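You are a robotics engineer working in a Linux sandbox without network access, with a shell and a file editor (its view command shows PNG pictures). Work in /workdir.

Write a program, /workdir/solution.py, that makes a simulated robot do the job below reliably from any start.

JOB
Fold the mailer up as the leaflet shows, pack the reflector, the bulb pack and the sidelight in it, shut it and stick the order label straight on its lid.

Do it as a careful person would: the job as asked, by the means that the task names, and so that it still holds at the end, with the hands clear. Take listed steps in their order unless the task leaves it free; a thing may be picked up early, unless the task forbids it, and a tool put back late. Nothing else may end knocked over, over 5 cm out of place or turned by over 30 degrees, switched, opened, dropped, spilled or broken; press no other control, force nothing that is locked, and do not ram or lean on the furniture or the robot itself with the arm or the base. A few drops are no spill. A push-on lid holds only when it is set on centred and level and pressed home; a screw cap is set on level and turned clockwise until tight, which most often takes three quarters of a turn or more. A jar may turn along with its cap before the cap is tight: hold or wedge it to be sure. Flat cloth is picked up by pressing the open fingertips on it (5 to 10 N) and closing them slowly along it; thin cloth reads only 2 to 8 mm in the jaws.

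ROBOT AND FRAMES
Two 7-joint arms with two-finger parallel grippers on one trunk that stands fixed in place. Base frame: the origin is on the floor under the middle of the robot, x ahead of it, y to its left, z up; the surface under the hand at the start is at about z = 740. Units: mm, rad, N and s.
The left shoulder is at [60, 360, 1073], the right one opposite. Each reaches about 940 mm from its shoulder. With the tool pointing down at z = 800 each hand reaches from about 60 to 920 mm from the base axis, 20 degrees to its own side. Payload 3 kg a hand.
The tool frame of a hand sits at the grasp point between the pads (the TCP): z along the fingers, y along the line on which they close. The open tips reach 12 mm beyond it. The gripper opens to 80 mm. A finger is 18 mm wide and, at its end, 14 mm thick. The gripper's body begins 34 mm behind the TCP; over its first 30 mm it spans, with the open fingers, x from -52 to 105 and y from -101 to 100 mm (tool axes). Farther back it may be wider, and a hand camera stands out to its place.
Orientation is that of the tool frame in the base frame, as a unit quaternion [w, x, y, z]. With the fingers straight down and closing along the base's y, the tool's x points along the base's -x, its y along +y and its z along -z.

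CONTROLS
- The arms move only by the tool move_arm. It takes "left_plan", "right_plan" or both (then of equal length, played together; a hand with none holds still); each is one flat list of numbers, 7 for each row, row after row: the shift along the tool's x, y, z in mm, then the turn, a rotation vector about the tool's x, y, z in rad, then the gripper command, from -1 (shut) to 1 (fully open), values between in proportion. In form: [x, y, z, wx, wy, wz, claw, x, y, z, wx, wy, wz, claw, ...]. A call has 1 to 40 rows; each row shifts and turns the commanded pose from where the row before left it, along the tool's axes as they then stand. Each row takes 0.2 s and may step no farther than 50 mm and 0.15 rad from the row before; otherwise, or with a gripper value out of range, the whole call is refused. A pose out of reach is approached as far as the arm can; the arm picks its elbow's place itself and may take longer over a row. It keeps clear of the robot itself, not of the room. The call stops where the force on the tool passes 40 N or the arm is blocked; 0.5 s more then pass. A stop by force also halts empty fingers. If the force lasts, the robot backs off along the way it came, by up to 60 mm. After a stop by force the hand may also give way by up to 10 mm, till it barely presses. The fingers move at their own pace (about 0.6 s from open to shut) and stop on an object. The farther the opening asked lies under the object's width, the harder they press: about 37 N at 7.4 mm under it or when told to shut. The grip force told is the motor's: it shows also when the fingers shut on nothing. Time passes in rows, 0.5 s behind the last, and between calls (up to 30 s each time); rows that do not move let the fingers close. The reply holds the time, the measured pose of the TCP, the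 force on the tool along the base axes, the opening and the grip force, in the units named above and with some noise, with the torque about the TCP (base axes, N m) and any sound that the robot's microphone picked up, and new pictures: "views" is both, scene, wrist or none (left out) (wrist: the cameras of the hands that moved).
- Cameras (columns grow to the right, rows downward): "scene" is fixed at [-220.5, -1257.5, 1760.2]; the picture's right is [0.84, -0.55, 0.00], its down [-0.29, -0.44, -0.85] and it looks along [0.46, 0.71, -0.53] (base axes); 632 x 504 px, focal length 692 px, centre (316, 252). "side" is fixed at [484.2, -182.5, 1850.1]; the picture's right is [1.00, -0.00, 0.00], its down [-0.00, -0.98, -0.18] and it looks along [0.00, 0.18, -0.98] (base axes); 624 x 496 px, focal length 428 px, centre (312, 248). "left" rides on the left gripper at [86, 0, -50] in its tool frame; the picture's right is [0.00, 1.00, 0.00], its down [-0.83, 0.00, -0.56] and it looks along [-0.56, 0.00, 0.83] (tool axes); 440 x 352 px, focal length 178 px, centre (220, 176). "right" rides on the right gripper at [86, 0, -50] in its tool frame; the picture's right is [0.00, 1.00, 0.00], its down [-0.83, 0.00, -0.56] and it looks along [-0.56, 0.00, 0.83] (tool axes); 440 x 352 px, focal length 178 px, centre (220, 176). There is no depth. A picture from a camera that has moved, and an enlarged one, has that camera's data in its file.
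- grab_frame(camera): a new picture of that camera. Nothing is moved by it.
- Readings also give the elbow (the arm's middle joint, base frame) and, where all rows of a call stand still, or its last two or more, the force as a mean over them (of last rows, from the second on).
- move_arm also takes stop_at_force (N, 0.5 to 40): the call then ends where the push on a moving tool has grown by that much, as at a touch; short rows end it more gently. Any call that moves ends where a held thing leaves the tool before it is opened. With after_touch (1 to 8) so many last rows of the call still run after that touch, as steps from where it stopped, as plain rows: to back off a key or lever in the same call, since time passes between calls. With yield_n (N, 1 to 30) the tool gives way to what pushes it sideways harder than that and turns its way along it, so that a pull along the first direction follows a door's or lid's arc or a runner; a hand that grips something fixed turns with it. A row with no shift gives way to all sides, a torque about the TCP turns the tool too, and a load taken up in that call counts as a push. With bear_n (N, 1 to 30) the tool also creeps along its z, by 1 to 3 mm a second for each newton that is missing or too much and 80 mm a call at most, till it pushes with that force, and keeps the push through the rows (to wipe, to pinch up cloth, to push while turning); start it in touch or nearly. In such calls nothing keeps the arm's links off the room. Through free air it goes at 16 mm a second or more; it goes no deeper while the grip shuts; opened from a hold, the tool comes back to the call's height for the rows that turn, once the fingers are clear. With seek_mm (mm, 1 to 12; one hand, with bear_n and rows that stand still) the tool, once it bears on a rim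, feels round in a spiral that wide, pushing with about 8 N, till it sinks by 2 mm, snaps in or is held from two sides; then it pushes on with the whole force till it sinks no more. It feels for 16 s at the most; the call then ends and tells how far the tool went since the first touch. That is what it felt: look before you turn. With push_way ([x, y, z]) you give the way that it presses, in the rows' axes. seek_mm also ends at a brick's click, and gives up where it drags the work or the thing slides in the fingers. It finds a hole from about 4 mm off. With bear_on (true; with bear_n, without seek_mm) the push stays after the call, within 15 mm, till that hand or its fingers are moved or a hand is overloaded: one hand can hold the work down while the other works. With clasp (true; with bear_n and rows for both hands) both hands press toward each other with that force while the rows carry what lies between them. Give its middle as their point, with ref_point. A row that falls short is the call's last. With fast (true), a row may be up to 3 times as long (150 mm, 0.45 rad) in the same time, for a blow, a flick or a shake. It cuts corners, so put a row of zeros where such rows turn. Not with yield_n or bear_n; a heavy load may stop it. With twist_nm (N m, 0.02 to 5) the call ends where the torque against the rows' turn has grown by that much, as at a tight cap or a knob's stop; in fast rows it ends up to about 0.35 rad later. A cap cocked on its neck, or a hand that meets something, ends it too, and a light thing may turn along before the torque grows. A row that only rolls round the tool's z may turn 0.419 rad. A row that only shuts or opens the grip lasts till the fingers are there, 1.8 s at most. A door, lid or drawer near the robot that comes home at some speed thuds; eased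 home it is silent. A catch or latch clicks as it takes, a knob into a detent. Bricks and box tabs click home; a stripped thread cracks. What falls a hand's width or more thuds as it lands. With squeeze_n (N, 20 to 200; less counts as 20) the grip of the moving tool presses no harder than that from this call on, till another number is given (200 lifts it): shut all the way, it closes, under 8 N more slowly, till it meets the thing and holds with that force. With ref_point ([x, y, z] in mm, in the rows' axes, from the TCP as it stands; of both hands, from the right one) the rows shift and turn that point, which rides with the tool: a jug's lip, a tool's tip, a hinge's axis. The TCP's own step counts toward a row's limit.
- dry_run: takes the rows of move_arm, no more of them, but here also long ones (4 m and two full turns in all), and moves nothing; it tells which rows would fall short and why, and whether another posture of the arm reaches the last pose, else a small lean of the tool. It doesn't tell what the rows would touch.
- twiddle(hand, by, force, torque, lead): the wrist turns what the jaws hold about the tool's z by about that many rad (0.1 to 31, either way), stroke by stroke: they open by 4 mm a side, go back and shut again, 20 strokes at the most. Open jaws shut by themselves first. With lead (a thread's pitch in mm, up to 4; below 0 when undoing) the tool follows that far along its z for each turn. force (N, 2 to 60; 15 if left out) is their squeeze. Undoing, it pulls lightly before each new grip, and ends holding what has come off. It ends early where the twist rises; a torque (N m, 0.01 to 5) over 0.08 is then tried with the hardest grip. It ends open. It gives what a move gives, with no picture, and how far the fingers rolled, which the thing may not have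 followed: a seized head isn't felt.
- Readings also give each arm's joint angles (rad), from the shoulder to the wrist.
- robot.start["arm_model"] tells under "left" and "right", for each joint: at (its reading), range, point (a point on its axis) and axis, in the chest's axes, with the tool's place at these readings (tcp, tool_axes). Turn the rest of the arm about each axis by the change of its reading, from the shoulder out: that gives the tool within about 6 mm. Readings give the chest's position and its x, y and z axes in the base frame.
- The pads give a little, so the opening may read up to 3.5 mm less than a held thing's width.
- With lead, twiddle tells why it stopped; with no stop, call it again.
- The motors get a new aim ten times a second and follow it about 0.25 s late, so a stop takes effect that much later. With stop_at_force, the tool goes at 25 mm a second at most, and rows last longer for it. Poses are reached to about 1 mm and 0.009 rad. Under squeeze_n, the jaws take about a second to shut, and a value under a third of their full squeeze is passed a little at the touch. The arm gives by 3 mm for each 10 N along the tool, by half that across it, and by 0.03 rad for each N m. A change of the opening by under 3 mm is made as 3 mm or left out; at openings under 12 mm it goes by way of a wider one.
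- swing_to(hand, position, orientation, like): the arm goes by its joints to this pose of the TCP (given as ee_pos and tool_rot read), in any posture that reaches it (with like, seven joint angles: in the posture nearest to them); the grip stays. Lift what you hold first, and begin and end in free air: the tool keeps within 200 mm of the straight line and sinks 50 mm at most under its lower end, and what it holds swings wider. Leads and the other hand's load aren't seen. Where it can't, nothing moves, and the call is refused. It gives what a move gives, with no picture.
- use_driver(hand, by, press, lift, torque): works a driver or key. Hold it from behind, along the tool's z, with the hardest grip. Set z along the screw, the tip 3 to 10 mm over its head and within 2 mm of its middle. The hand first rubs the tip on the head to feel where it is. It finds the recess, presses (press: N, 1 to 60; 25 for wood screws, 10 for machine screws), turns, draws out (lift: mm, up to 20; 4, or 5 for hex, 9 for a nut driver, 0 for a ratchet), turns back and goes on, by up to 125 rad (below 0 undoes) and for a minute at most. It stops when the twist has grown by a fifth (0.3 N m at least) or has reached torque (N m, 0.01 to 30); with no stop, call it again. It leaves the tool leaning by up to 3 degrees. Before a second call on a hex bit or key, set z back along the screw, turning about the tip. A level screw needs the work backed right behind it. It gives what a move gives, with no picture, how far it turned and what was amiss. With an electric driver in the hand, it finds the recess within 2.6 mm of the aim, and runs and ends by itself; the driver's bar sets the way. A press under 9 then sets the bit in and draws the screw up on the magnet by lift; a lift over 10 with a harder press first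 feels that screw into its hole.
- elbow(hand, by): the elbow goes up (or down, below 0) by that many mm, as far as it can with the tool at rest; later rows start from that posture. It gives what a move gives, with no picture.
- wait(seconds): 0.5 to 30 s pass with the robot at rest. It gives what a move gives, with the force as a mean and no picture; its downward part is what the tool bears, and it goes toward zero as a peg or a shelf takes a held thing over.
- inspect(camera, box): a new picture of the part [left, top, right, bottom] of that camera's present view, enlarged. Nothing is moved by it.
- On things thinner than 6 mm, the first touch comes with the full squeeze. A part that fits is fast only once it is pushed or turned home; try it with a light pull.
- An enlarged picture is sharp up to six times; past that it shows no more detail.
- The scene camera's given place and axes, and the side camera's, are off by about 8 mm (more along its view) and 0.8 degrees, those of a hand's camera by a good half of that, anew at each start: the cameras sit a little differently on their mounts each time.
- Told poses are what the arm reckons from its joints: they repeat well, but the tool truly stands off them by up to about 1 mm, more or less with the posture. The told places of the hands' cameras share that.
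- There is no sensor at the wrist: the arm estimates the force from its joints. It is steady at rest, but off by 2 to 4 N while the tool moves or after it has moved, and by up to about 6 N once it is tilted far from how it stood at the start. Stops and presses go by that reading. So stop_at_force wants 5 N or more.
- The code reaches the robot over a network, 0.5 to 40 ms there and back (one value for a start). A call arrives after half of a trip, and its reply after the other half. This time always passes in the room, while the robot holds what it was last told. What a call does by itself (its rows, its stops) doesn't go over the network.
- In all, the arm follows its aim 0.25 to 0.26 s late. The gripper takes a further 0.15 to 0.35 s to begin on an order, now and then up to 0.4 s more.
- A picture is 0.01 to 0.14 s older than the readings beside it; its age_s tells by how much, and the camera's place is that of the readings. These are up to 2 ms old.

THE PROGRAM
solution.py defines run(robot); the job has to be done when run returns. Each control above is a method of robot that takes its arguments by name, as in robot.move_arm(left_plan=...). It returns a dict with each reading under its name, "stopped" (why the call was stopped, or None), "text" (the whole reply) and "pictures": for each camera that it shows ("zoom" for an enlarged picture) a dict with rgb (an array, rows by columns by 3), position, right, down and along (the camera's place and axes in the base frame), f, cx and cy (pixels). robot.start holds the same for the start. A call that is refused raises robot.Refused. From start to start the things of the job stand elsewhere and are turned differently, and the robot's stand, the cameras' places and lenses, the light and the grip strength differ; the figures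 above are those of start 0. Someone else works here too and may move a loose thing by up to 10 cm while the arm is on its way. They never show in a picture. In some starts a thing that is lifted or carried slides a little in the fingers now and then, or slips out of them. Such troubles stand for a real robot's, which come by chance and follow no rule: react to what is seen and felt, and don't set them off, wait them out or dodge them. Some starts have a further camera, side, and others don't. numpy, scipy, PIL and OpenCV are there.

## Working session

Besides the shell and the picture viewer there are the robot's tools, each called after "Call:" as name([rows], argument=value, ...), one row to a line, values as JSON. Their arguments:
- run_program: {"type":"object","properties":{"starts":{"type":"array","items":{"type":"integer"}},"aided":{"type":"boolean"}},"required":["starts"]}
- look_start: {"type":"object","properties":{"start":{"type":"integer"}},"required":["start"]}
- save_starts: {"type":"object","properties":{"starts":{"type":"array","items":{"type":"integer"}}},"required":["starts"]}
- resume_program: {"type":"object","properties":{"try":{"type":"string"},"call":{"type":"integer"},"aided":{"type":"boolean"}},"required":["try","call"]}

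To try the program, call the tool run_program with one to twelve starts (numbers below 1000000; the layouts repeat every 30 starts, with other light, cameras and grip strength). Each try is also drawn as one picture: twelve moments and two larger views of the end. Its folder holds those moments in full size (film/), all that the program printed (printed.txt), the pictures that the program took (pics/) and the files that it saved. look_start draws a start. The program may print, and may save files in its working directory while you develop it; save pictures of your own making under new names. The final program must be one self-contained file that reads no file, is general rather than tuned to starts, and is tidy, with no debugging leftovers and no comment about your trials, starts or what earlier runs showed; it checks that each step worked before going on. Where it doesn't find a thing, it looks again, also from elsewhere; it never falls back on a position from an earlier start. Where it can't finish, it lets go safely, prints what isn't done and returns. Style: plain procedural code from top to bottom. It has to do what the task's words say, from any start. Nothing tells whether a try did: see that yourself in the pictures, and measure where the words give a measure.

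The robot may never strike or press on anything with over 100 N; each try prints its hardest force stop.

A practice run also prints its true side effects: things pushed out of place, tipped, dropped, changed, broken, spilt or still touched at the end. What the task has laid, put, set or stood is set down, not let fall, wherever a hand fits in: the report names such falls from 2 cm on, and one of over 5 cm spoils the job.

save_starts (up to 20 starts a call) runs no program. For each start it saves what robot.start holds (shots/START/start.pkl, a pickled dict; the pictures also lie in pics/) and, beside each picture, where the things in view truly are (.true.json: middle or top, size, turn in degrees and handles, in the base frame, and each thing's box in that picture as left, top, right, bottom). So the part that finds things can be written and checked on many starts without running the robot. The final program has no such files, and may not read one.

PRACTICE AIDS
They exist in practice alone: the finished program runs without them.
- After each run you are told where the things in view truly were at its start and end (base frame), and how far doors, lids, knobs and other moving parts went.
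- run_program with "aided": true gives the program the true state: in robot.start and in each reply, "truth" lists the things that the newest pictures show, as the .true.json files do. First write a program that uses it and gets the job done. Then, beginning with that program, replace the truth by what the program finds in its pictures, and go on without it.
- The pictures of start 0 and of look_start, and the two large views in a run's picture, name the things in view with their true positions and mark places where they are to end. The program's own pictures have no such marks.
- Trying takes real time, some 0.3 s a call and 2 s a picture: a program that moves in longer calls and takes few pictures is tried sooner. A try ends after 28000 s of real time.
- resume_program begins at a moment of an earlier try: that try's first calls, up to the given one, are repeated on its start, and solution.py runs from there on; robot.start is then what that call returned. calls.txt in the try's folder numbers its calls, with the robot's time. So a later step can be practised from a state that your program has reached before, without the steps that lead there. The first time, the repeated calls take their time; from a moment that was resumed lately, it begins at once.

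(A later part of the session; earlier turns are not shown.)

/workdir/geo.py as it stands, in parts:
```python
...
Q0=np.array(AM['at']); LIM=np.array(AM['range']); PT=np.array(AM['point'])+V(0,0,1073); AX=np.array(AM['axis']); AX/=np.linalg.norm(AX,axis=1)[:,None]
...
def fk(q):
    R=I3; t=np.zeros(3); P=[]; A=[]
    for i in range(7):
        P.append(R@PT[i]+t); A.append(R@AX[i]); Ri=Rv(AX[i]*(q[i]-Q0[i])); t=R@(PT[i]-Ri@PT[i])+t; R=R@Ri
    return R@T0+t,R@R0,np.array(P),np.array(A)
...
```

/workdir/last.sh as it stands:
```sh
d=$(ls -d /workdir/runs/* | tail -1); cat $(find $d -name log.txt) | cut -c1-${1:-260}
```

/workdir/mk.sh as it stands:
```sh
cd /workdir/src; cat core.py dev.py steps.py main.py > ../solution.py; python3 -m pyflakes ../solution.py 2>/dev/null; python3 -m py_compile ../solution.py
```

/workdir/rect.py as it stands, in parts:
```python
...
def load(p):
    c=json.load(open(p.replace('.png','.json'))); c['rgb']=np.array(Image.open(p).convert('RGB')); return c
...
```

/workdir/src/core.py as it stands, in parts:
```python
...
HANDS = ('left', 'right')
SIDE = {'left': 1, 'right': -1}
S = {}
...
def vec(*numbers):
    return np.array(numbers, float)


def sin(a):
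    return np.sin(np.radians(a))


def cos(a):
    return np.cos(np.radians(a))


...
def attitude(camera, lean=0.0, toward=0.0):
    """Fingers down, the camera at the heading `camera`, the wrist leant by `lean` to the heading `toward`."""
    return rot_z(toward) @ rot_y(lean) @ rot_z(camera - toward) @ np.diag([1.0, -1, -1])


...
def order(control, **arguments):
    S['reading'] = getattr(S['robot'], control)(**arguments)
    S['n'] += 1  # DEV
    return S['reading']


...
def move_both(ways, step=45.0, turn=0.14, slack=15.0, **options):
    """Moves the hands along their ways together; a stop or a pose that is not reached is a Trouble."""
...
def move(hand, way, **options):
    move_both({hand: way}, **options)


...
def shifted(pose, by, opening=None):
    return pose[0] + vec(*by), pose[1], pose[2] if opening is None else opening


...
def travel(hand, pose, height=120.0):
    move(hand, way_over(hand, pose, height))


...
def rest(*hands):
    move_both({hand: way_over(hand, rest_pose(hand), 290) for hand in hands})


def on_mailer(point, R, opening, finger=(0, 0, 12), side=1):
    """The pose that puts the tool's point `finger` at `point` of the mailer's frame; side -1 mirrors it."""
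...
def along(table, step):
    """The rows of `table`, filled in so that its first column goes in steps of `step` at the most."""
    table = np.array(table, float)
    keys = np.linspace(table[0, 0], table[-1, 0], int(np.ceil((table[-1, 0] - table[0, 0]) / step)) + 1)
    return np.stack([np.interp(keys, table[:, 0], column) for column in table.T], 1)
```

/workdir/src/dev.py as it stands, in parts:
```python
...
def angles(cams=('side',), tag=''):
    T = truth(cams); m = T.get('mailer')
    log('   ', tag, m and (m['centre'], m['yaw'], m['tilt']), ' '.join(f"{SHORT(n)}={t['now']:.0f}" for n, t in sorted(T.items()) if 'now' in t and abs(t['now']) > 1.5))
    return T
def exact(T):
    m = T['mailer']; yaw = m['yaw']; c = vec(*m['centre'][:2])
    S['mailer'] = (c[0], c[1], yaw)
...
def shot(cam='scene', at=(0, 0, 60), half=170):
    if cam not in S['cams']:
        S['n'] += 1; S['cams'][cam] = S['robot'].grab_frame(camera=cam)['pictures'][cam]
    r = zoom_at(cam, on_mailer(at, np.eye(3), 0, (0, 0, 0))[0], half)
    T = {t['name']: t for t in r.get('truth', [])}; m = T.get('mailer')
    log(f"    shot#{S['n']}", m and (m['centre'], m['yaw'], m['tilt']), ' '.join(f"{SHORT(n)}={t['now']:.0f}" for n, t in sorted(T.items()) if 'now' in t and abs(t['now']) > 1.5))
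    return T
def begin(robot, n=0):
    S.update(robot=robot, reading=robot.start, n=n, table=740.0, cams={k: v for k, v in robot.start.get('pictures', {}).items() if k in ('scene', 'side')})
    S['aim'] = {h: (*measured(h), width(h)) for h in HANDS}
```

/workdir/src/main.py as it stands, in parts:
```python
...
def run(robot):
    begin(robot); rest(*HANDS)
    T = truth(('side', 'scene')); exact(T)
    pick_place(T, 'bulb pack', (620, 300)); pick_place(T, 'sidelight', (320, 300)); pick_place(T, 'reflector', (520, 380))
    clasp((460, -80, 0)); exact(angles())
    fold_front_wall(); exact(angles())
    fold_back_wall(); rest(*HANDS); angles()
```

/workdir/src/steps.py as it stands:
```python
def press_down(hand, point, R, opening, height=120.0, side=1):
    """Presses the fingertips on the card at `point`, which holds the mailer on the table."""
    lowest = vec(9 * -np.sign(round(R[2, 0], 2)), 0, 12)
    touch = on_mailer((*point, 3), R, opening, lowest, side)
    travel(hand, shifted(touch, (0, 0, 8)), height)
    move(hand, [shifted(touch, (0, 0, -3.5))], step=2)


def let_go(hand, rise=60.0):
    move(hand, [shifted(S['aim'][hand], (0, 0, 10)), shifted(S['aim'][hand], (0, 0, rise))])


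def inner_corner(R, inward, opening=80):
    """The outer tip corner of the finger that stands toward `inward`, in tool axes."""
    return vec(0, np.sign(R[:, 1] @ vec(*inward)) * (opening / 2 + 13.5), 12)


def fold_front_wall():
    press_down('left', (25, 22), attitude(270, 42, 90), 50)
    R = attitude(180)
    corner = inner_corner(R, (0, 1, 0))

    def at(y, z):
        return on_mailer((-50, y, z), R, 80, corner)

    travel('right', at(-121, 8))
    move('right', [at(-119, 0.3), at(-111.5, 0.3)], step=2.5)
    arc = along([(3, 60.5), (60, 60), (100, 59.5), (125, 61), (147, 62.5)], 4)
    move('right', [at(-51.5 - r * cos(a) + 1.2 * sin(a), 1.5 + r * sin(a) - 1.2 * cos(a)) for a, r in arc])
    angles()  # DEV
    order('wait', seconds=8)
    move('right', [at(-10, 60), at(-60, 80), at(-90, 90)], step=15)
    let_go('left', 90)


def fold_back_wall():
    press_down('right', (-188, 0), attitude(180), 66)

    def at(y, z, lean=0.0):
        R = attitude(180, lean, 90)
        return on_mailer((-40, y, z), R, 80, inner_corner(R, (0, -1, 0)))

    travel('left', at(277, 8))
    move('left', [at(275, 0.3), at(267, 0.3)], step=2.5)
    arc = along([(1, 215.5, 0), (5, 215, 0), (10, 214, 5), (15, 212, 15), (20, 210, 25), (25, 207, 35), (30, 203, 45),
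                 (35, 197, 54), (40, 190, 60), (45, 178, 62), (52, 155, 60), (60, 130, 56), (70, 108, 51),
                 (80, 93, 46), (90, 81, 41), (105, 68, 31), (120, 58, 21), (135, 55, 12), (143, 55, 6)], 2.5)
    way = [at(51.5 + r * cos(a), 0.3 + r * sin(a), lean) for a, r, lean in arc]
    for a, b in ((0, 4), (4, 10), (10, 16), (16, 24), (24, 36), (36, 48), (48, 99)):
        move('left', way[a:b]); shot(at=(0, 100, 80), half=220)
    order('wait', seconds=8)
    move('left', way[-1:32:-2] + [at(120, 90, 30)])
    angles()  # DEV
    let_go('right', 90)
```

```bash
cd /workdir; sed -i 's/(320, 300)/(730, 300)/; s/(520, 380)/(520, 400)/' src/main.py; sh mk.sh; python3 - <<'EOF'
from geo import *
q=Q0.copy()
for a in (3.03,2.9,2.8,2.7,.3): 
    q[3]=a; P=fk(q)[2]; print(a,np.linalg.norm(P[4]-P[0]))
for n in range(20):
    s=pickle.load(open(f'shots/{n}/start.pkl','rb')); print(n,s['chest position'],s['arm_model']['left']['point'][0],s['left_ee_pos'],s['right_ee_pos'],np.round(s['left_tool_rot'],2),list(s['pictures']))
EOF
```

```text
3.03 214.7960789262756
2.9 257.1689772275641
2.8 289.4406679070088
2.7 321.22551076801415
0.3 716.8541693013874
0 [0.1, -0.1, 1073.0] [60.0, 360.0, 0.0] [621.5, 237.6, 988.3] [471.0, -226.9, 1070.1] [0. 0. 1. 0.] ['scene', 'right', 'left', 'side']
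1 [0.1, -0.1, 1073.0] [60.0, 360.0, 0.0] [529.8, 192.7, 1084.8] [458.5, -309.5, 1015.9] [0. 0. 1. 0.] ['scene', 'right', 'left', 'side']
2 [-0.0, -0.2, 1073.0] [60.0, 360.0, 0.0] [630.3, 292.7, 1059.7] [558.1, -260.3, 1051.1] [0. 0. 1. 0.] ['scene', 'right', 'left', 'side']
3 [0.1, -0.0, 1072.8] [60.0, 360.0, 0.0] [550.7, 102.8, 1074.6] [531.1, -349.2, 1013.7] [0. 0. 1. 0.] ['scene', 'right', 'left', 'side']
4 [0.1, 0.1, 1072.9] [60.0, 360.0, 0.0] [498.6, 250.5, 1039.7] [659.2, -134.7, 1006.0] [0. 0. 1. 0.] ['scene', 'right', 'left', 'side']
5 [0.1, -0.1, 1073.0] [60.0, 360.0, 0.0] [584.7, 282.3, 1043.4] [564.6, -203.7, 982.2] [ 0. -0.  1.  0.] ['scene', 'right', 'left', 'side']
6 [-0.0, 0.0, 1073.0] [60.0, 360.0, 0.0] [542.9, 180.0, 1066.9] [476.7, -243.3, 1051.2] [-0. -0.  1.  0.] ['scene', 'right', 'left', 'side']
7 [0.1, -0.0, 1072.9] [60.0, 360.0, 0.0] [483.6, 40.8, 1039.3] [505.1, -349.7, 1076.2] [0. 0. 1. 0.] ['scene', 'right', 'left', 'side']
8 [0.1, -0.1, 1072.9] [60.0, 360.0, 0.0] [559.5, 138.7, 975.6] [607.8, -271.6, 1025.1] [0. 0. 1. 0.] ['scene', 'right', 'left', 'side']
9 [0.2, -0.1, 1073.1] [60.0, 360.0, 0.0] [551.4, 257.4, 1058.3] [503.9, -142.6, 1046.9] [0. 0. 1. 0.] ['scene', 'right', 'left', 'side']
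10 [-0.0, -0.1, 1073.0] [60.0, 360.0, 0.0] [585.7, 305.1, 1012.7] [530.9, -217.0, 1035.3] [0. 0. 1. 0.] ['scene', 'right', 'left', 'side']
11 [-0.0, 0.1, 1073.0] [60.0, 360.0, 0.0] [601.1, 335.3, 1002.4] [587.4, -247.1, 1030.9] [0. 0. 1. 0.] ['scene', 'right', 'left', 'side']
12 [0.0, -0.1, 1073.2] [60.0, 360.0, 0.0] [504.8, 366.9, 976.3] [566.0, -107.8, 1012.0] [0. 0. 1. 0.] ['scene', 'right', 'left', 'side']
13 [-0.0, -0.1, 1073.1] [60.0, 360.0, 0.0] [537.3, 258.8, 1005.8] [594.2, -222.1, 1054.5] [0. 0. 1. 0.] ['scene', 'right', 'left', 'side']
14 [0.2, -0.0, 1072.9] [60.0, 360.0, 0.0] [620.7, 157.5, 1082.6] [435.7, -308.2, 986.7] [0. 0. 1. 0.] ['scene', 'right', 'left', 'side']
15 [-0.0, -0.0, 1073.1] [60.0, 360.0, 0.0] [590.2, 229.9, 991.9] [607.1, -313.1, 982.4] [0. 0. 1. 0.] ['scene', 'right', 'left', 'side']
16 [-0.0, 0.0, 1073.2] [60.0, 360.0, 0.0] [570.8, 240.6, 1042.1] [555.2, -259.0, 1083.4] [0. 0. 1. 0.] ['scene', 'right', 'left', 'side']
17 [-0.0, -0.0, 1073.1] [60.0, 360.0, 0.0] [482.0, 326.9, 1049.8] [669.0, -152.2, 980.5] [0. 0. 1. 0.] ['scene', 'right', 'left', 'side']
18 [-0.0, -0.1, 1072.9] [60.0, 360.0, 0.0] [630.6, 188.5, 1028.2] [455.6, -317.2, 1025.0] [0. 0. 1. 0.] ['scene', 'right', 'left', 'side']
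19 [0.0, 0.1, 1072.9] [60.0, 360.0, 0.0] [568.4, 342.8, 1052.7] [516.9, -174.8, 1059.9] [0. 0. 1. 0.] ['scene', 'right', 'left', 'side']
```

Call:
run_program(starts=[14], aided=true)

```text
start 14: the program crashed; ended at 38 s after 18 calls; force stops 1, the hardest at 40 N; side effects: sp mailer front is still touched; sp mailer flap is still touched; picture: runs/019_start14/film.png
truly, at the start (base frame, mm): mailer middle [422.0, -136.0, 741.0], turned 14.0 degrees; reflector middle [491.0, 263.0, 748.0], turned -117.0 degrees; mailer inside top [421.0, -132.0, 743.0], turned 14.0 degrees; bulb pack middle [568.0, 80.0, 748.0], turned 176.0 degrees; sidelight middle [398.0, 197.0, 748.0], turned -158.0 degrees; order label middle [354.0, -568.0, 816.0], turned -75.0 degrees; mailer front wall middle [441.0, -216.0, 741.0], turned to 0.0 degrees (shut 90.0, open 0.0); mailer left front ear middle [337.0, -241.0, 741.0], turned to -0.0 degrees (shut 90.0, open 0.0); mailer right front ear middle [545.0, -190.0, 741.0], turned to -0.0 degrees (shut 90.0, open 0.0); mailer left outer wall middle [305.0, -165.0, 741.0], turned to -0.0 degrees (shut 90.0, open 0.0); label feeder middle [406.0, -554.0, 777.0], turned -75.0 degrees; mailer left wall top middle [271.0, -173.0, 741.0], turned to -0.0 degrees (shut 90.0, open 0.0); mailer right outer wall middle [538.0, -108.0, 741.0], turned to -0.0 degrees (shut 90.0, open 0.0); mailer left inner wall middle [238.0, -181.0, 741.0], turned to -0.0 degrees (shut 90.0, open 0.0); mailer right wall top middle [572.0, -99.0, 741.0], turned to -0.0 degrees (shut 90.0, open 0.0); mailer back wall middle [402.0, -55.0, 741.0], turned to -0.0 degrees (shut 90.0, open 0.0)
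truly, at the end (base frame, mm): mailer middle [439.0, -114.0, 742.0], turned 8.0 degrees; reflector middle [519.0, 399.0, 748.0], turned -1.0 degrees; mailer inside top [438.0, -110.0, 743.0], turned 8.0 degrees; bulb pack middle [620.0, 299.0, 748.0], turned 180.0 degrees; sidelight middle [730.0, 300.0, 748.0], turned 178.0 degrees; order label middle [354.0, -568.0, 816.0], turned -75.0 degrees; mailer tuck flap middle [406.0, 126.0, 742.0], turned to -0.6 degrees (shut 90.0, open 0.0); mailer front wall middle [450.0, -196.0, 742.0], turned to -0.0 degrees (shut 90.0, open 0.0); mailer right front ear middle [556.0, -181.0, 742.0], turned to 0.0 degrees (shut 90.0, open 0.0); mailer lid middle [416.0, 49.0, 742.0], turned to 0.2 degrees (shut 90.0, open 0.0); mailer left front ear middle [343.0, -210.0, 742.0], turned to 0.1 degrees (shut 90.0, open 0.0); mailer right outer wall middle [557.0, -98.0, 742.0], turned to 0.0 degrees (shut 90.0, open 0.0); mailer right lid wing middle [516.0, 62.0, 742.0], turned to 0.0 degrees (shut 90.0, open 0.0); mailer left lid wing middle [317.0, 35.0, 742.0], turned to 0.0 degrees (shut 90.0, open 0.0); mailer right wall top middle [592.0, -93.0, 742.0], turned to -0.0 degrees (shut 90.0, open 0.0); mailer left outer wall middle [320.0, -131.0, 742.0], turned to 0.1 degrees (shut 90.0, open 0.0)
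truly, parts that move: mailer front wall turns from 90 (shut) to 0 (open) degrees: 0 at the start, 0 to 0 on the way, -0 at the end; mailer left front ear turns from 90 (shut) to 0 (open) degrees: -0 at the start, -0 to 0.1 on the way, 0.1 at the end; mailer right front ear turns from 90 (shut) to 0 (open) degrees: -0 at the start, -0 to -0 on the way, 0 at the end; mailer left outer wall turns from 90 (shut) to 0 (open) degrees: -0 at the start, -0 to 0.1 on the way, 0.1 at the end; mailer left wall top turns from 90 (shut) to 0 (open) degrees: -0 at the start, -0 to -0 on the way, -0 at the end; mailer right outer wall turns from 90 (shut) to 0 (open) degrees: -0 at the start, -0 to -0 on the way, 0 at the end; mailer left inner wall turns from 90 (shut) to 0 (open) degrees: -0 at the start, -0 to -0 on the way, -0 at the end; mailer right wall top turns from 90 (shut) to 0 (open) degrees: -0 at the start, -0 to -0 on the way, -0 at the end
Traceback (most recent call last):
  File "solution.py", line 296, in run
    clasp((460, -80, 0)); exact(angles())
    ~~~~~^^^^^^^^^^^^^^^
  File "solution.py", line 288, in clasp
    move_both(ways)
    ~~~~~~~~~^^^^^^
  File "solution.py", line 113, in move_both
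    raise Trouble('the arm was stopped: ' + (reply['stopped'] or 'a pose is out of reach'))
<run_path>.Trouble: the arm was stopped: stopped in row 7 (left hand): the force on the tool passed its limit at 40 N (the readings are from after the stop); the commanded pose is now the measured one
```

```bash
cd /workdir; sh last.sh | tail -n +14
```

```text
#15 t31 l p 224 496 5 e 0.3 0.4 -0.3 F 1 1 -1 w65 
#16 t34 l p -1 291 9 e 0.8 0.5 -0.9 F -1 0 -1 w0 
#16 t34 r p 25 -136 8 e -0.1 -0.3 0.1 F -1 -2 1 w0 
#17 t36 l p -0 283 1 e 0.2 -0.7 -0.6 F 1 4 -0 w0 
#17 t36 r p 25 -128 1 e -0.2 1.3 -0.2 F -0 -5 0 w0 
#18 t38 l p -60 252 1 e 60.0 30.1 -0.9 F -1 8 -0 w9 stopped in row 7 (left hand): the force on the tool passed its limit at 40 
#18 t38 r p 21 -157 1 e 3.8 29.8 -0.7 F 1 -10 0 w0 stopped in row 7 (left hand): the force on the tool passed its limit at 40 
```

```bash
cd /workdir; cat runs/019_start14/calls.txt | cut -c1-200 | tail -5; cat > src/main.py <<'EOF'


def run(robot):
    begin(robot, 16); S['mailer'] = (422, -136, 14)
    def poses(gap, z):
        R = attitude(180)
        return {'left': on_mailer((0, 270 + gap, z), R, 0, inner_corner(R, (0, -1, 0), 0)), 'right': on_mailer((25, -114.5 - gap, z), R, 0, inner_corner(R, (0, 1, 0), 0))}
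    S['aim'] = poses(8, 8)
    def stroke(target, gap, z, n, per):
        a, b = vec(*S['mailer']), vec(*target); ways = {h: [] for h in HANDS}
        for i, t in enumerate(np.linspace(0, 1, n + 1)[1:]):
            S['mailer'] = tuple(a + (b - a) * t)
            for h, p in poses(gap, z).items(): ways[h].append(p)
            if (i + 1) % per == 0:
                try: move_both(ways)
                except Trouble: return
                ways = {h: [] for h in HANDS}
    move_both({h: [p] for h, p in poses(6, 1.5).items()}, step=2.5)
    for z in (1, .5, 0, -.5, -1, -2, 1.5): move_both({h: [p] for h, p in poses(6, z).items()}, step=2.5)
    move_both({h: [p] for h, p in poses(-.7, 1.5).items()}, step=2.5)
    stroke((460, -80, 0), -.7, 1.5, 12, 4); angles()
    stroke((480, -80, -45), -.7, 1.5, 24, 12); angles()
    stroke((480, -120, 45), -.7, 1.5, 20, 20); angles()
EOF
sh mk.sh
```

```text
14 29.6 s move_arm
15 30.7 s move_arm
16 33.8 s move_arm
17 35.8 s move_arm
18 37.5 s move_arm
```

Call:
resume_program(try="019_start14", call=16, aided=true)

```text
start 14: the program ran to its end; ended at 56 s after 18 calls; force stops 0; side effects: sp mailer front is still touched; sp mailer flap is still touched; picture: runs/020_start14/film.png
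truly, at the start (base frame, mm): mailer middle [422.0, -136.0, 741.0], turned 14.0 degrees; reflector middle [491.0, 263.0, 748.0], turned -117.0 degrees; mailer inside top [421.0, -132.0, 743.0], turned 14.0 degrees; bulb pack middle [568.0, 80.0, 748.0], turned 176.0 degrees; sidelight middle [398.0, 197.0, 748.0], turned -158.0 degrees; order label middle [354.0, -568.0, 816.0], turned -75.0 degrees; mailer front wall middle [441.0, -216.0, 741.0], turned to 0.0 degrees (shut 90.0, open 0.0); mailer left front ear middle [337.0, -241.0, 741.0], turned to -0.0 degrees (shut 90.0, open 0.0); mailer right front ear middle [545.0, -190.0, 741.0], turned to -0.0 degrees (shut 90.0, open 0.0); mailer left outer wall middle [305.0, -165.0, 741.0], turned to -0.0 degrees (shut 90.0, open 0.0); label feeder middle [406.0, -554.0, 777.0], turned -75.0 degrees; mailer left wall top middle [271.0, -173.0, 741.0], turned to -0.0 degrees (shut 90.0, open 0.0); mailer right outer wall middle [538.0, -108.0, 741.0], turned to -0.0 degrees (shut 90.0, open 0.0); mailer left inner wall middle [238.0, -181.0, 741.0], turned to -0.0 degrees (shut 90.0, open 0.0); mailer right wall top middle [572.0, -99.0, 741.0], turned to -0.0 degrees (shut 90.0, open 0.0); mailer back wall middle [402.0, -55.0, 741.0], turned to -0.0 degrees (shut 90.0, open 0.0)
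truly, at the end (base frame, mm): mailer middle [481.0, -120.0, 742.0], turned 44.0 degrees; reflector middle [519.0, 399.0, 748.0], turned -1.0 degrees; mailer inside top [478.0, -117.0, 743.0], turned 44.0 degrees; bulb pack middle [620.0, 299.0, 748.0], turned 180.0 degrees; sidelight middle [730.0, 300.0, 748.0], turned 178.0 degrees; order label middle [354.0, -568.0, 816.0], turned -75.0 degrees; mailer tuck flap middle [312.0, 54.0, 742.0], turned to -0.2 degrees (shut 90.0, open 0.0); mailer front wall middle [538.0, -179.0, 742.0], turned to -0.0 degrees (shut 90.0, open 0.0); mailer right front ear middle [615.0, -104.0, 742.0], turned to 0.0 degrees (shut 90.0, open 0.0); mailer lid middle [366.0, -2.0, 742.0], turned to 0.4 degrees (shut 90.0, open 0.0); mailer left front ear middle [461.0, -253.0, 742.0], turned to 0.1 degrees (shut 90.0, open 0.0); mailer left lid wing middle [295.0, -72.0, 742.0], turned to 0.1 degrees (shut 90.0, open 0.0); mailer right outer wall middle [567.0, -36.0, 742.0], turned to 0.0 degrees (shut 90.0, open 0.0); mailer right lid wing middle [438.0, 68.0, 742.0], turned to 0.2 degrees (shut 90.0, open 0.0); mailer right wall top middle [592.0, -12.0, 742.0], turned to 0.0 degrees (shut 90.0, open 0.0); mailer left outer wall middle [395.0, -204.0, 742.0], turned to 0.0 degrees (shut 90.0, open 0.0)
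truly, parts that move: mailer front wall turns from 90 (shut) to 0 (open) degrees: 0 at the start, 0 to 0 on the way, -0 at the end; mailer left front ear turns from 90 (shut) to 0 (open) degrees: -0 at the start, -0 to 0.1 on the way, 0.1 at the end; mailer right front ear turns from 90 (shut) to 0 (open) degrees: -0 at the start, -0 to -0 on the way, 0 at the end; mailer left outer wall turns from 90 (shut) to 0 (open) degrees: -0 at the start, -0 to 0.1 on the way, 0 at the end; mailer left wall top turns from 90 (shut) to 0 (open) degrees: -0 at the start, -0 to -0 on the way, -0 at the end; mailer right outer wall turns from 90 (shut) to 0 (open) degrees: -0 at the start, -0 to 0.1 on the way, 0 at the end; mailer left inner wall turns from 90 (shut) to 0 (open) degrees: -0 at the start, -0 to -0 on the way, -0 at the end; mailer right wall top turns from 90 (shut) to 0 (open) degrees: -0 at the start, -0 to -0 on the way, 0 at the end
```

```bash
cd /workdir; sh last.sh
```

```text
#17 t35 l p -0 289 2 e 0.1 0.2 -0.1 F -0 1 -0 w0 
#17 t35 r p 25 -135 1 e 0.0 0.5 0.1 F 1 -1 1 w0 
#18 t36 l p 0 289 1 e -0.2 0.3 0.3 F -0 1 -0 w0 
#18 t36 r p 25 -135 1 e 0.0 0.6 -0.4 F 1 -1 0 w0 
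#19 t36 l p -0 289 1 e 0.0 0.3 -0.2 F -0 1 -0 w0 
#19 t36 r p 25 -134 1 e -0.1 -0.3 0.0 F 0 -2 1 w0 
#20 t37 l p -0 289 1 e 0.0 0.3 -0.7 F -0 1 -0 w0 
#20 t37 r p 25 -134 1 e -0.1 -0.3 -0.5 F 0 -2 1 w0 
#21 t38 l p 0 289 0 e -0.1 0.2 -0.9 F 0 1 2 w0 
#21 t38 r p 25 -134 1 e 0.0 -0.3 -1.0 F -0 -1 4 w0 
#22 t39 l p 0 289 0 e -0.1 0.2 -1.3 F 1 1 3 w0 
#22 t39 r p 25 -134 1 e 0.0 -0.3 -1.5 F -1 -2 6 w0 
#23 t39 l p 0 289 0 e -0.1 0.2 -2.3 F 0 1 6 w0 
#23 t39 r p 25 -134 0 e 0.0 -0.3 -2.5 F -2 -2 9 w0 
#24 t40 l p -0 289 1 e 0.1 0.1 0.4 F 0 1 -1 w0 
#24 t40 r p 25 -134 2 e -0.2 -0.1 0.0 F 1 -1 0 w0 
#25 t41 l p -1 283 1 e 0.8 -0.5 0.2 F -0 4 -0 w0 
#25 t41 r p 25 -128 2 e 0.1 0.8 0.0 F -0 -4 1 w0 
#26 t43 l p -0 284 2 e 0.3 -0.7 -0.1 F -1 3 -0 w0 
#26 t43 r p 25 -128 2 e 0.1 0.8 -0.2 F -1 -4 -1 w0 
#27 t44 l p -0 283 1 e 0.1 -0.6 0.3 F -3 4 -1 w0 
#27 t44 r p 25 -128 1 e -0.0 1.1 0.1 F 0 -4 0 w0 
#28 t45 l p 0 283 2 e -0.1 -0.5 -0.4 F -2 4 -1 w0 
#28 t45 r p 25 -128 1 e 0.0 1.1 0.6 F -0 -4 -0 w0 
     ([460.0, -81.0, 742.0], 0.0, 0) 
#30 t48 l p 1 284 3 e -0.8 -0.7 -1.1 F -1 4 -1 w0 
#30 t48 r p 25 -128 1 e -0.3 0.9 0.6 F 0 -2 -0 w0 
#31 t51 l p 0 284 2 e -0.4 -1.5 -0.7 F -3 3 -1 w0 
#31 t51 r p 25 -128 1 e -0.2 0.7 0.2 F 1 -3 -0 w0 
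     ([480.0, -80.0, 742.0], -45.0, 0) 
#33 t56 l p -1 283 2 e 1.2 -0.7 0.0 F 0 4 -0 w0 
#33 t56 r p 25 -128 2 e -0.5 0.8 -0.5 F -1 -3 0 w0 
     ([481.0, -120.0, 742.0], 44.0, 0) 
```

```bash
cd /workdir; cat > src/main.py <<'EOF'


def run(robot):
    begin(robot, 28); S['mailer'] = (460, -80, 0)
    def poses(gap, z):
        R = attitude(180)
        return {'left': on_mailer((0, 270 + gap, z), R, 0, inner_corner(R, (0, -1, 0), 0)), 'right': on_mailer((25, -114.5 - gap, z), R, 0, inner_corner(R, (0, 1, 0), 0))}
    S['aim'] = poses(-.7, 1.5)
    move_both({h: [p, poses(8, 80)[h]] for h, p in poses(6, 2).items()})
    exact(angles()); S['quiet'] = 0
    fold_front_wall(); exact(angles())
    fold_back_wall(); rest(*HANDS); angles()
EOF
sh mk.sh
```

```text
(no output)
```

Call:
resume_program(try="020_start14", call=28, aided=true)

```text
start 14: the program ran to its end; ended at 122 s after 37 calls; force stops 0; side effects: none; picture: runs/021_start14/film.png
truly, at the start (base frame, mm): mailer middle [422.0, -136.0, 741.0], turned 14.0 degrees; reflector middle [491.0, 263.0, 748.0], turned -117.0 degrees; mailer inside top [421.0, -132.0, 743.0], turned 14.0 degrees; bulb pack middle [568.0, 80.0, 748.0], turned 176.0 degrees; sidelight middle [398.0, 197.0, 748.0], turned -158.0 degrees; order label middle [354.0, -568.0, 816.0], turned -75.0 degrees; mailer front wall middle [441.0, -216.0, 741.0], turned to 0.0 degrees (shut 90.0, open 0.0); mailer left front ear middle [337.0, -241.0, 741.0], turned to -0.0 degrees (shut 90.0, open 0.0); mailer right front ear middle [545.0, -190.0, 741.0], turned to -0.0 degrees (shut 90.0, open 0.0); mailer left outer wall middle [305.0, -165.0, 741.0], turned to -0.0 degrees (shut 90.0, open 0.0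); label feeder middle [406.0, -554.0, 777.0], turned -75.0 degrees; mailer left wall top middle [271.0, -173.0, 741.0], turned to -0.0 degrees (shut 90.0, open 0.0); mailer right outer wall middle [538.0, -108.0, 741.0], turned to -0.0 degrees (shut 90.0, open 0.0); mailer left inner wall middle [238.0, -181.0, 741.0], turned to -0.0 degrees (shut 90.0, open 0.0); mailer right wall top middle [572.0, -99.0, 741.0], turned to -0.0 degrees (shut 90.0, open 0.0); mailer back wall middle [402.0, -55.0, 741.0], turned to -0.0 degrees (shut 90.0, open 0.0)
truly, at the end (base frame, mm): mailer middle [460.0, -83.0, 742.0], turned -2.0 degrees; reflector middle [519.0, 399.0, 748.0], turned -1.0 degrees; mailer inside top [460.0, -79.0, 743.0], turned -2.0 degrees; bulb pack middle [620.0, 299.0, 748.0], turned 180.0 degrees; sidelight middle [730.0, 300.0, 748.0], turned 178.0 degrees; order label middle [354.0, -568.0, 816.0], turned -75.0 degrees; label feeder middle [406.0, -554.0, 777.0], turned -75.0 degrees; mailer front wall middle [458.0, -137.0, 773.0], turned to 85.0 degrees (shut 90.0, open 0.0); mailer right front ear middle [565.0, -144.0, 771.0], turned to -8.7 degrees (shut 90.0, open 0.0); mailer left front ear middle [350.0, -136.0, 771.0], turned to -8.7 degrees (shut 90.0, open 0.0); mailer tuck flap middle [463.0, 5.0, 879.0], turned to 1.3 degrees (shut 90.0, open 0.0); mailer right outer wall middle [580.0, -87.0, 741.0], turned to 0.0 degrees (shut 90.0, open 0.0); mailer lid middle [464.0, 21.0, 803.0], turned to 89.8 degrees (shut 90.0, open 0.0); mailer left lid wing middle [365.0, 32.0, 804.0], turned to -19.1 degrees (shut 90.0, open 0.0); mailer right wall top middle [614.0, -89.0, 742.0], turned to 0.0 degrees (shut 90.0, open 0.0); mailer right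 lid wing middle [563.0, 24.0, 804.0], turned to -17.6 degrees (shut 90.0, open 0.0)
truly, parts that move: mailer front wall turns from 90 (shut) to 0 (open) degrees: 0 at the start, 0 to 144.1 on the way, 85 at the end; mailer left front ear turns from 90 (shut) to 0 (open) degrees: -0 at the start, -21.4 to -0 on the way, -8.7 at the end; mailer right front ear turns from 90 (shut) to 0 (open) degrees: -0 at the start, -21.4 to -0 on the way, -8.7 at the end; mailer left outer wall turns from 90 (shut) to 0 (open) degrees: -0 at the start, -0 to 1.7 on the way, 0 at the end; mailer left wall top turns from 90 (shut) to 0 (open) degrees: -0 at the start, -0.4 to -0 on the way, -0.4 at the end; mailer right outer wall turns from 90 (shut) to 0 (open) degrees: -0 at the start, -0 to 0.1 on the way, 0 at the end; mailer left inner wall turns from 90 (shut) to 0 (open) degrees: -0 at the start, -0 to 0.4 on the way, 0.3 at the end; mailer right wall top turns from 90 (shut) to 0 (open) degrees: -0 at the start, -0 to -0 on the way, 0 at the end
```

```bash
cd /workdir; sh last.sh; ls runs/021*/pics | grep png
```

```text
#29 t47 l p 1 291 81 e -0.6 0.0 -0.5 F -1 -0 -1 w0 
#29 t47 r p 25 -137 80 e -0.5 0.5 -0.2 F 0 -1 -0 w0 
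     ([460.0, -81.0, 742.0], 0.0, 0) 
#31 t51 l p 26 15 17 e -0.6 0.3 -0.4 F -0 1 4 w50 
#32 t53 l p 26 15 9 e -0.6 -0.1 -3.6 F -2 1 12 w50 
#33 t55 r p -50 -174 8 e -0.2 0.0 -0.3 F -2 -0 1 w79 
#34 t57 r p -50 -167 1 e -0.3 1.9 -0.3 F -2 -7 2 w79 
#35 t65 r p -49 -55 39 e -1.2 2.8 -2.2 F 0 -8 8 w78 
     ([460.0, -79.0, 741.0], -1.0, 0) fw=143 lfe=-15 rfe=-15
#38 t76 r p -49 -144 90 e -0.7 0.4 -0.1 F -2 -1 -0 w79 
#39 t77 l p 26 15 96 e -0.6 0.1 -0.7 F -2 0 2 w50 
     ([460.0, -79.0, 742.0], -1.0, 0) fw=85 lfe=-9 rfe=-9
#41 t80 r p -187 1 12 e -0.7 -0.6 -0.6 F -1 -2 -1 w66 
#42 t81 r p -187 -0 3 e -0.6 0.5 -3.9 F -2 -4 11 w66 
#43 t86 l p -40 331 9 e 0.2 -0.0 -0.9 F 0 2 -1 w80 
#44 t88 l p -39 324 1 e -0.8 -3.1 -0.5 F 3 10 -1 w79 
#45 t90 l p -39 320 30 e -0.9 -2.7 -0.9 F 2 9 -2 w79 
    shot#47 ([460.0, -80.0, 742.0], -2.0, 0) bw=4 fw=85 lfe=-9 l=6 tf=2
#48 t91 l p -39 291 57 e -1.2 -3.0 -2.3 F 3 9 4 w79 
    shot#49 ([460.0, -83.0, 744.0], -2.0, 2) fw=85 lfe=-9 low=2 l=24 tf=11
#50 t93 l p -38 234 78 e -1.6 -3.5 -3.2 F 2 9 10 w80 
    shot#51 ([460.0, -83.0, 742.0], -2.0, 1) lfe=-9 l=48 tf=11
#52 t95 l p -40 152 72 e 0.4 -0.2 -1.5 F -1 3 5 w80 
    shot#53 ([460.0, -83.0, 741.0], -2.0, 0) bw=6 lfe=-9 l=78 tf=2
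#54 t98 l p -40 94 49 e -0.0 0.1 -1.2 F -0 3 4 w80 
    shot#55 ([460.0, -83.0, 741.0], -2.0, 0) bw=3 lfe=-9 l=124
#56 t101 l p -40 71 38 e 0.1 1.9 -6.0 F -3 -0 14 w80 
    shot#57 ([460.0, -83.0, 741.0], -2.0, 0) bw=14 fw=85 lfe=-9 llw=-10 l=141
#58 t104 l p -40 60 38 e -0.0 0.6 -10.6 F -6 8 21 w80 
    shot#59 ([460.0, -83.0, 741.0], -2.0, 0) bw=29 fw=85 lfe=-9 llw=-22 l=145
#61 t116 l p -41 166 64 e 0.5 0.7 -0.5 F -1 -0 1 w80 
     ([460.0, -83.0, 742.0], -2.0, 0) bw=12 lfe=-9 llw=-19 l=90 rlw=-18
#63 t118 r p -188 0 89 e -0.3 -0.3 0.1 F -1 -2 1 w66 
#64 t122 l p 1 479 279 e 0.6 -0.2 -1.1 F -1 -0 -1 w80 
#64 t122 r p 15 -321 278 e 0.7 -0.2 0.0 F -0 -1 2 w80 
     ([460.0, -83.0, 742.0], -2.0, 0) fw=85 lfe=-9 llw=-19 l=90 rfe=-9 rlw=-18
040_side.png
049_side.png
054_side.png
062_scene.png
063_zoom.png
065_zoom.png
067_zoom.png
070_zoom.png
072_zoom.png
075_zoom.png
077_zoom.png
081_side.png
085_side.png
```

```bash
cd /workdir; python3 - <<'EOF'
import re
s=open('src/steps.py').read()
i=s.index('def fold_back_wall')
s=s[:i]+'''def fold_back_wall():
    press_down('right', (35, 172), attitude(90, 42, 270), 50)
    R = attitude(180)

    def at(y, z):
        return on_mailer((-38, y, z), R, 80, inner_corner(R, (0, -1, 0)))

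    travel('left', at(277, 8))
    move('left', [at(275, 0.6), at(267, 0.6)], step=2.5)
    move('left', [at(214.2 + 53 * cos(a) + 1.2 * sin(a), 1.5 + 53 * sin(a) - 1.2 * cos(a)) for a in range(4, 53, 4)])
    angles()  # DEV
    order('wait', seconds=3)
    move('left', [at(265, 44), at(285, 40)], step=6)
    let_go('right', 90)
    angles()  # DEV
    press_down('right', (-188, 0), attitude(180), 66)

    def under(a, r, lean, x):
        return on_mailer((x, 51.5 + r * cos(a), r * sin(a)), attitude(90, lean, 90), 12, (-9, 0, 12))

    travel('left', under(3, 235, 22, -30))
    arc = along([(2.5, 209, 24, -30), (5, 207, 31, -30), (10, 204, 45, -30), (17, 201, 59, -30), (24, 196, 69, -30), (30, 188, 75, -30),
                 (42, 152, 75, -30), (52, 126, 74, -30), (62, 93, 64, -25), (72, 66, 54, -20), (85, 56, 44, -15),
                 (100, 55, 33, -10), (120, 55, 22, 0), (143, 55, 12, 0)], 2.5)
    move('left', [under(2.2, 226, 24, -30), under(*arc[0])], step=6)
    way = [under(*row) for row in arc]
    for a, b in ((0, 2), (2, 6), (6, 11), (11, 16), (16, 20), (20, 28), (28, 40), (40, 99)):
        move('left', way[a:b]); shot(at=(0, 100, 80), half=220)
    order('wait', seconds=8)
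    move('left', way[-1:26:-2])
    angles()  # DEV
    let_go('right', 90)
'''
open('src/steps.py','w').write(s)
open('src/main.py','w').write('''

def run(robot):
    begin(robot, 40); S['mailer'] = (460, -79, -1)
    fold_back_wall(); rest(*HANDS); angles()
''')
EOF
sh mk.sh
```

```text
(no output)
```

Call:
resume_program(try="021_start14", call=40, aided=true)

```text
start 14: the program crashed; ended at 81 s after 1 calls; force stops 1, the hardest at 50 N; side effects: none; picture: runs/022_start14/film.png
truly, at the start (base frame, mm): mailer middle [422.0, -136.0, 741.0], turned 14.0 degrees; reflector middle [491.0, 263.0, 748.0], turned -117.0 degrees; mailer inside top [421.0, -132.0, 743.0], turned 14.0 degrees; bulb pack middle [568.0, 80.0, 748.0], turned 176.0 degrees; sidelight middle [398.0, 197.0, 748.0], turned -158.0 degrees; order label middle [354.0, -568.0, 816.0], turned -75.0 degrees; mailer front wall middle [441.0, -216.0, 741.0], turned to 0.0 degrees (shut 90.0, open 0.0); mailer left front ear middle [337.0, -241.0, 741.0], turned to -0.0 degrees (shut 90.0, open 0.0); mailer right front ear middle [545.0, -190.0, 741.0], turned to -0.0 degrees (shut 90.0, open 0.0); mailer left outer wall middle [305.0, -165.0, 741.0], turned to -0.0 degrees (shut 90.0, open 0.0); label feeder middle [406.0, -554.0, 777.0], turned -75.0 degrees; mailer left wall top middle [271.0, -173.0, 741.0], turned to -0.0 degrees (shut 90.0, open 0.0); mailer right outer wall middle [538.0, -108.0, 741.0], turned to -0.0 degrees (shut 90.0, open 0.0); mailer left inner wall middle [238.0, -181.0, 741.0], turned to -0.0 degrees (shut 90.0, open 0.0); mailer right wall top middle [572.0, -99.0, 741.0], turned to -0.0 degrees (shut 90.0, open 0.0); mailer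 back wall middle [402.0, -55.0, 741.0], turned to -0.0 degrees (shut 90.0, open 0.0)
truly, at the end (base frame, mm): mailer middle [460.0, -79.0, 742.0], turned -1.0 degrees; reflector middle [519.0, 399.0, 748.0], turned -1.0 degrees; mailer inside top [460.0, -75.0, 743.0], turned -1.0 degrees; bulb pack middle [620.0, 299.0, 748.0], turned 180.0 degrees; sidelight middle [730.0, 300.0, 748.0], turned 178.0 degrees; order label middle [354.0, -568.0, 816.0], turned -75.0 degrees; mailer front wall middle [459.0, -133.0, 773.0], turned to 85.1 degrees (shut 90.0, open 0.0); mailer left front ear middle [351.0, -134.0, 771.0], turned to -8.7 degrees (shut 90.0, open 0.0); mailer back wall middle [461.0, 4.0, 741.0], turned to 0.1 degrees (shut 90.0, open 0.0); mailer right back ear middle [569.0, 1.0, 742.0], turned to 0.0 degrees (shut 90.0, open 0.0); mailer right outer wall middle [580.0, -81.0, 742.0], turned to 0.0 degrees (shut 90.0, open 0.0); mailer right front ear middle [566.0, -138.0, 771.0], turned to -8.7 degrees (shut 90.0, open 0.0); mailer left outer wall middle [340.0, -76.0, 742.0], turned to 0.0 degrees (shut 90.0, open 0.0); mailer right wall top middle [615.0, -82.0, 742.0], turned to 0.0 degrees (shut 90.0, open 0.0); mailer lid middle [463.0, 86.0, 742.0], turned to 0.2 degrees (shut 90.0, open 0.0); mailer right lid wing middle [563.0, 84.0, 742.0], turned to 0.0 degrees (shut 90.0, open 0.0)
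truly, parts that move: mailer front wall turns from 90 (shut) to 0 (open) degrees: 0 at the start, 0 to 144.1 on the way, 85.1 at the end; mailer left front ear turns from 90 (shut) to 0 (open) degrees: -0 at the start, -21.4 to -0 on the way, -8.7 at the end; mailer right front ear turns from 90 (shut) to 0 (open) degrees: -0 at the start, -21.4 to -0 on the way, -8.7 at the end; mailer left outer wall turns from 90 (shut) to 0 (open) degrees: -0 at the start, -0 to -0 on the way, 0 at the end; mailer left wall top turns from 90 (shut) to 0 (open) degrees: -0 at the start, -0 to -0 on the way, 0 at the end; mailer right outer wall turns from 90 (shut) to 0 (open) degrees: -0 at the start, -0 to 0.1 on the way, 0 at the end; mailer left inner wall turns from 90 (shut) to 0 (open) degrees: -0 at the start, -0 to -0 on the way, -0 at the end; mailer right wall top turns from 90 (shut) to 0 (open) degrees: -0 at the start, -0 to -0 on the way, 0 at the end
Traceback (most recent call last):
  File "solution.py", line 286, in run
    fold_back_wall(); rest(*HANDS); angles()
    ~~~~~~~~~~~~~~^^
  File "solution.py", line 251, in fold_back_wall
    press_down('right', (35, 172), attitude(90, 42, 270), 50)
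    ~~~~~~~~~~^^^^^^^^^^^^^^^^^^^^^^^^^^^^^^^^^^^^^^^^^^^^^^^
  File "solution.py", line 219, in press_down
    travel(hand, shifted(touch, (0, 0, 8)), height)
    ~~~~~~^^^^^^^^^^^^^^^^^^^^^^^^^^^^^^^^^^^^^^^^^
  File "solution.py", line 146, in travel
    move(hand, way_over(hand, pose, height))
    ~~~~^^^^^^^^^^^^^^^^^^^^^^^^^^^^^^^^^^^^
  File "solution.py", line 117, in move
    move_both({hand: way}, **options)
    ~~~~~~~~~^^^^^^^^^^^^^^^^^^^^^^^^
  File "solution.py", line 113, in move_both
    raise Trouble('the arm was stopped: ' + (reply['stopped'] or 'a pose is out of reach'))
<run_path>.Trouble: the arm was stopped: stopped in row 8 (right hand): the force on the tool passed its limit at 50 N (the readings are from after the stop) (hand on the other arm); the commanded pose is now the measured one
```

```bash
cd /workdir; sh last.sh; ls runs/022*/pics | grep png | tr '\n' ' '
```

```text
#41 t81 r p -23 -22 104 e 59.0 196.2 -89.4 F -0 -0 -1 w50 stopped in row 8 (right hand): the force on the tool passed its limit at 50
056_side.png 
```

```bash
cd /workdir; python3 - <<'EOF'
s=open('src/steps.py').read()
i=s.index('def let_go'); j=s.index('def inner_corner')
s=s[:i]+'''def withdraw(hand, rise=90.0, out=200.0):
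    """Lifts the hand off the work and takes it out to its own side."""
    pose = S['aim'][hand]
    move(hand, [shifted(pose, (0, 0, 10)), shifted(pose, (0, 0, rise)), shifted(pose, (0, out * SIDE[hand], rise + 20))])


'''+s[j:]
s=s.replace("let_go('left', 90)","withdraw('left', 90, 320)").replace("    let_go('right', 90)\n    angles()  # DEV\n    press","    withdraw('right', 110, 250)\n    angles()  # DEV\n    press").replace("let_go('right', 90)","withdraw('right')")
open('src/steps.py','w').write(s)
open('src/main.py','w').write('''

def run(robot):
    begin(robot, 40); S['mailer'] = (460, -79, -1)
    withdraw('left', 10, 320)
    fold_back_wall(); rest(*HANDS); angles()
''')
EOF
sh mk.sh
```

```text
(no output)
```

Call:
resume_program(try="021_start14", call=40, aided=true)

```text
start 14: the program crashed; ended at 122 s after 21 calls; force stops 1, the hardest at 40 N; side effects: sp mailer flap is still touched; sp mailer left inner is still touched; picture: runs/023_start14/film.png
truly, at the start (base frame, mm): mailer middle [422.0, -136.0, 741.0], turned 14.0 degrees; reflector middle [491.0, 263.0, 748.0], turned -117.0 degrees; mailer inside top [421.0, -132.0, 743.0], turned 14.0 degrees; bulb pack middle [568.0, 80.0, 748.0], turned 176.0 degrees; sidelight middle [398.0, 197.0, 748.0], turned -158.0 degrees; order label middle [354.0, -568.0, 816.0], turned -75.0 degrees; mailer front wall middle [441.0, -216.0, 741.0], turned to 0.0 degrees (shut 90.0, open 0.0); mailer left front ear middle [337.0, -241.0, 741.0], turned to -0.0 degrees (shut 90.0, open 0.0); mailer right front ear middle [545.0, -190.0, 741.0], turned to -0.0 degrees (shut 90.0, open 0.0); mailer left outer wall middle [305.0, -165.0, 741.0], turned to -0.0 degrees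 (shut 90.0, open 0.0); label feeder middle [406.0, -554.0, 777.0], turned -75.0 degrees; mailer left wall top middle [271.0, -173.0, 741.0], turned to -0.0 degrees (shut 90.0, open 0.0); mailer right outer wall middle [538.0, -108.0, 741.0], turned to -0.0 degrees (shut 90.0, open 0.0); mailer left inner wall middle [238.0, -181.0, 741.0], turned to -0.0 degrees (shut 90.0, open 0.0); mailer right wall top middle [572.0, -99.0, 741.0], turned to -0.0 degrees (shut 90.0, open 0.0); mailer back wall middle [402.0, -55.0, 741.0], turned to -0.0 degrees (shut 90.0, open 0.0)
truly, at the end (base frame, mm): mailer middle [462.0, -84.0, 742.0], turned -1.0 degrees; mailer inside top [463.0, -80.0, 744.0], turned -1.0 degrees; bulb pack middle [620.0, 299.0, 748.0], turned 180.0 degrees; sidelight middle [730.0, 300.0, 748.0], turned 178.0 degrees; order label middle [354.0, -568.0, 816.0], turned -75.0 degrees; mailer left inner wall middle [274.0, -80.0, 742.0], turned to 0.5 degrees (shut 90.0, open 0.0); mailer left wall top middle [308.0, -81.0, 742.0], turned to 0.2 degrees (shut 90.0, open 0.0); mailer tuck flap middle [468.0, 145.0, 800.0], turned to 28.1 degrees (shut 90.0, open 0.0); mailer left outer wall middle [342.0, -82.0, 742.0], turned to -0.9 degrees (shut 90.0, open 0.0); mailer left front ear middle [354.0, -140.0, 772.0], turned to -8.7 degrees (shut 90.0, open 0.0); mailer lid middle [466.0, 77.0, 766.0], turned to 7.3 degrees (shut 90.0, open 0.0); mailer left back ear middle [357.0, -1.0, 747.0], turned to 0.0 degrees (shut 90.0, open 0.0); mailer left lid wing middle [366.0, 79.0, 767.0], turned to 0.0 degrees (shut 90.0, open 0.0); mailer right lid wing middle [566.0, 75.0, 766.0], turned to 0.1 degrees (shut 90.0, open 0.0); mailer back wall middle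 [464.0, -2.0, 747.0], turned to 9.0 degrees (shut 90.0, open 0.0); mailer front wall middle [461.0, -139.0, 773.0], turned to 84.7 degrees (shut 90.0, open 0.0)
truly, parts that move: mailer front wall turns from 90 (shut) to 0 (open) degrees: 0 at the start, 0 to 85.1 on the way, 84.7 at the end; mailer left front ear turns from 90 (shut) to 0 (open) degrees: -0 at the start, -8.7 to -0 on the way, -8.7 at the end; mailer right front ear turns from 90 (shut) to 0 (open) degrees: -0 at the start, -8.7 to -0 on the way, -8.7 at the end; mailer left outer wall turns from 90 (shut) to 0 (open) degrees: -0 at the start, -0.9 to -0 on the way, -0.9 at the end; mailer left wall top turns from 90 (shut) to 0 (open) degrees: -0 at the start, -0.1 to 0.2 on the way, 0.2 at the end; mailer right outer wall turns from 90 (shut) to 0 (open) degrees: -0 at the start, -0 to -0 on the way, 0 at the end; mailer left inner wall turns from 90 (shut) to 0 (open) degrees: -0 at the start, -0 to 0.5 on the way, 0.5 at the end; mailer right wall top turns from 90 (shut) to 0 (open) degrees: -0 at the start, -0 to -0 on the way, 0 at the end
Traceback (most recent call last):
  File "solution.py", line 289, in run
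    fold_back_wall(); rest(*HANDS); angles()
    ~~~~~~~~~~~~~~^^
  File "solution.py", line 279, in fold_back_wall
    move('left', way[a:b]); shot(at=(0, 100, 80), half=220)
    ~~~~^^^^^^^^^^^^^^^^^^
  File "solution.py", line 117, in move
    move_both({hand: way}, **options)
    ~~~~~~~~~^^^^^^^^^^^^^^^^^^^^^^^^
  File "solution.py", line 113, in move_both
    raise Trouble('the arm was stopped: ' + (reply['stopped'] or 'a pose is out of reach'))
<run_path>.Trouble: the arm was stopped: stopped in row 4 (left hand): the force on the tool passed its limit at 40 N (the readings are from after the stop); the commanded pose is now the measured one
```

```bash
cd /workdir; sh last.sh; ls runs/023*/pics | grep png | tr '\n' ' '
```

```text
#41 t80 l p 20 333 126 e -0.3 0.1 0.0 F -1 -1 0 w50 
#42 t84 r p 34 179 17 e 1.0 0.0 -0.3 F -1 1 0 w50 
#43 t86 r p 34 178 9 e 1.0 0.2 -3.7 F -3 -1 8 w50 
#44 t92 l p -37 330 7 e -0.8 0.6 0.6 F 0 1 1 w80 
#45 t94 l p -38 323 1 e 0.3 -2.8 -0.7 F -1 10 2 w79 
#46 t97 l p -38 304 43 e 0.4 -2.4 -0.5 F -0 9 1 w79 
     ([463.0, -81.0, 742.0], 0.0, 0) fw=85 tf=48
#49 t102 l p -38 338 41 e 0.3 0.1 -0.5 F 0 -0 0 w80 
#50 t106 r p 39 -71 136 e 0.7 -0.3 -0.9 F -2 0 -1 w50 
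     ([463.0, -81.0, 742.0], 0.0, 0) fw=85 lfe=-9 rfe=-9 tf=23
#52 t110 r p -188 0 11 e 0.4 -0.2 0.1 F -2 0 -0 w66 
#53 t112 r p -189 -0 3 e 0.7 0.1 -3.9 F -1 -1 15 w66 
#54 t116 l p -30 294 9 e 0.0 0.6 -0.2 F -0 1 1 w12 
#55 t117 l p -31 268 5 e 0.6 0.2 0.3 F -1 2 0 w12 
#56 t118 l p -30 266 13 e 0.4 -0.4 0.7 F -1 1 1 w12 
    shot#58 ([463.0, -81.0, 742.0], 0.0, 0) fw=85 lfe=-9 tf=26
#59 t121 l p -30 252 43 e 0.2 -0.0 0.9 F -1 1 1 w12 
    shot#60 ([463.0, -81.0, 742.0], 0.0, 0) bw=5 fw=85 lfe=-9 l=4 tf=28
#61 t122 l p -30 241 63 e -0.1 -15.2 14.7 F -2 1 2 w12 stopped in row 4 (left hand): the force on the tool passed its limit at 40 
057_side.png 067_side.png 072_side.png 080_scene.png 081_zoom.png 083_zoom.png 
```

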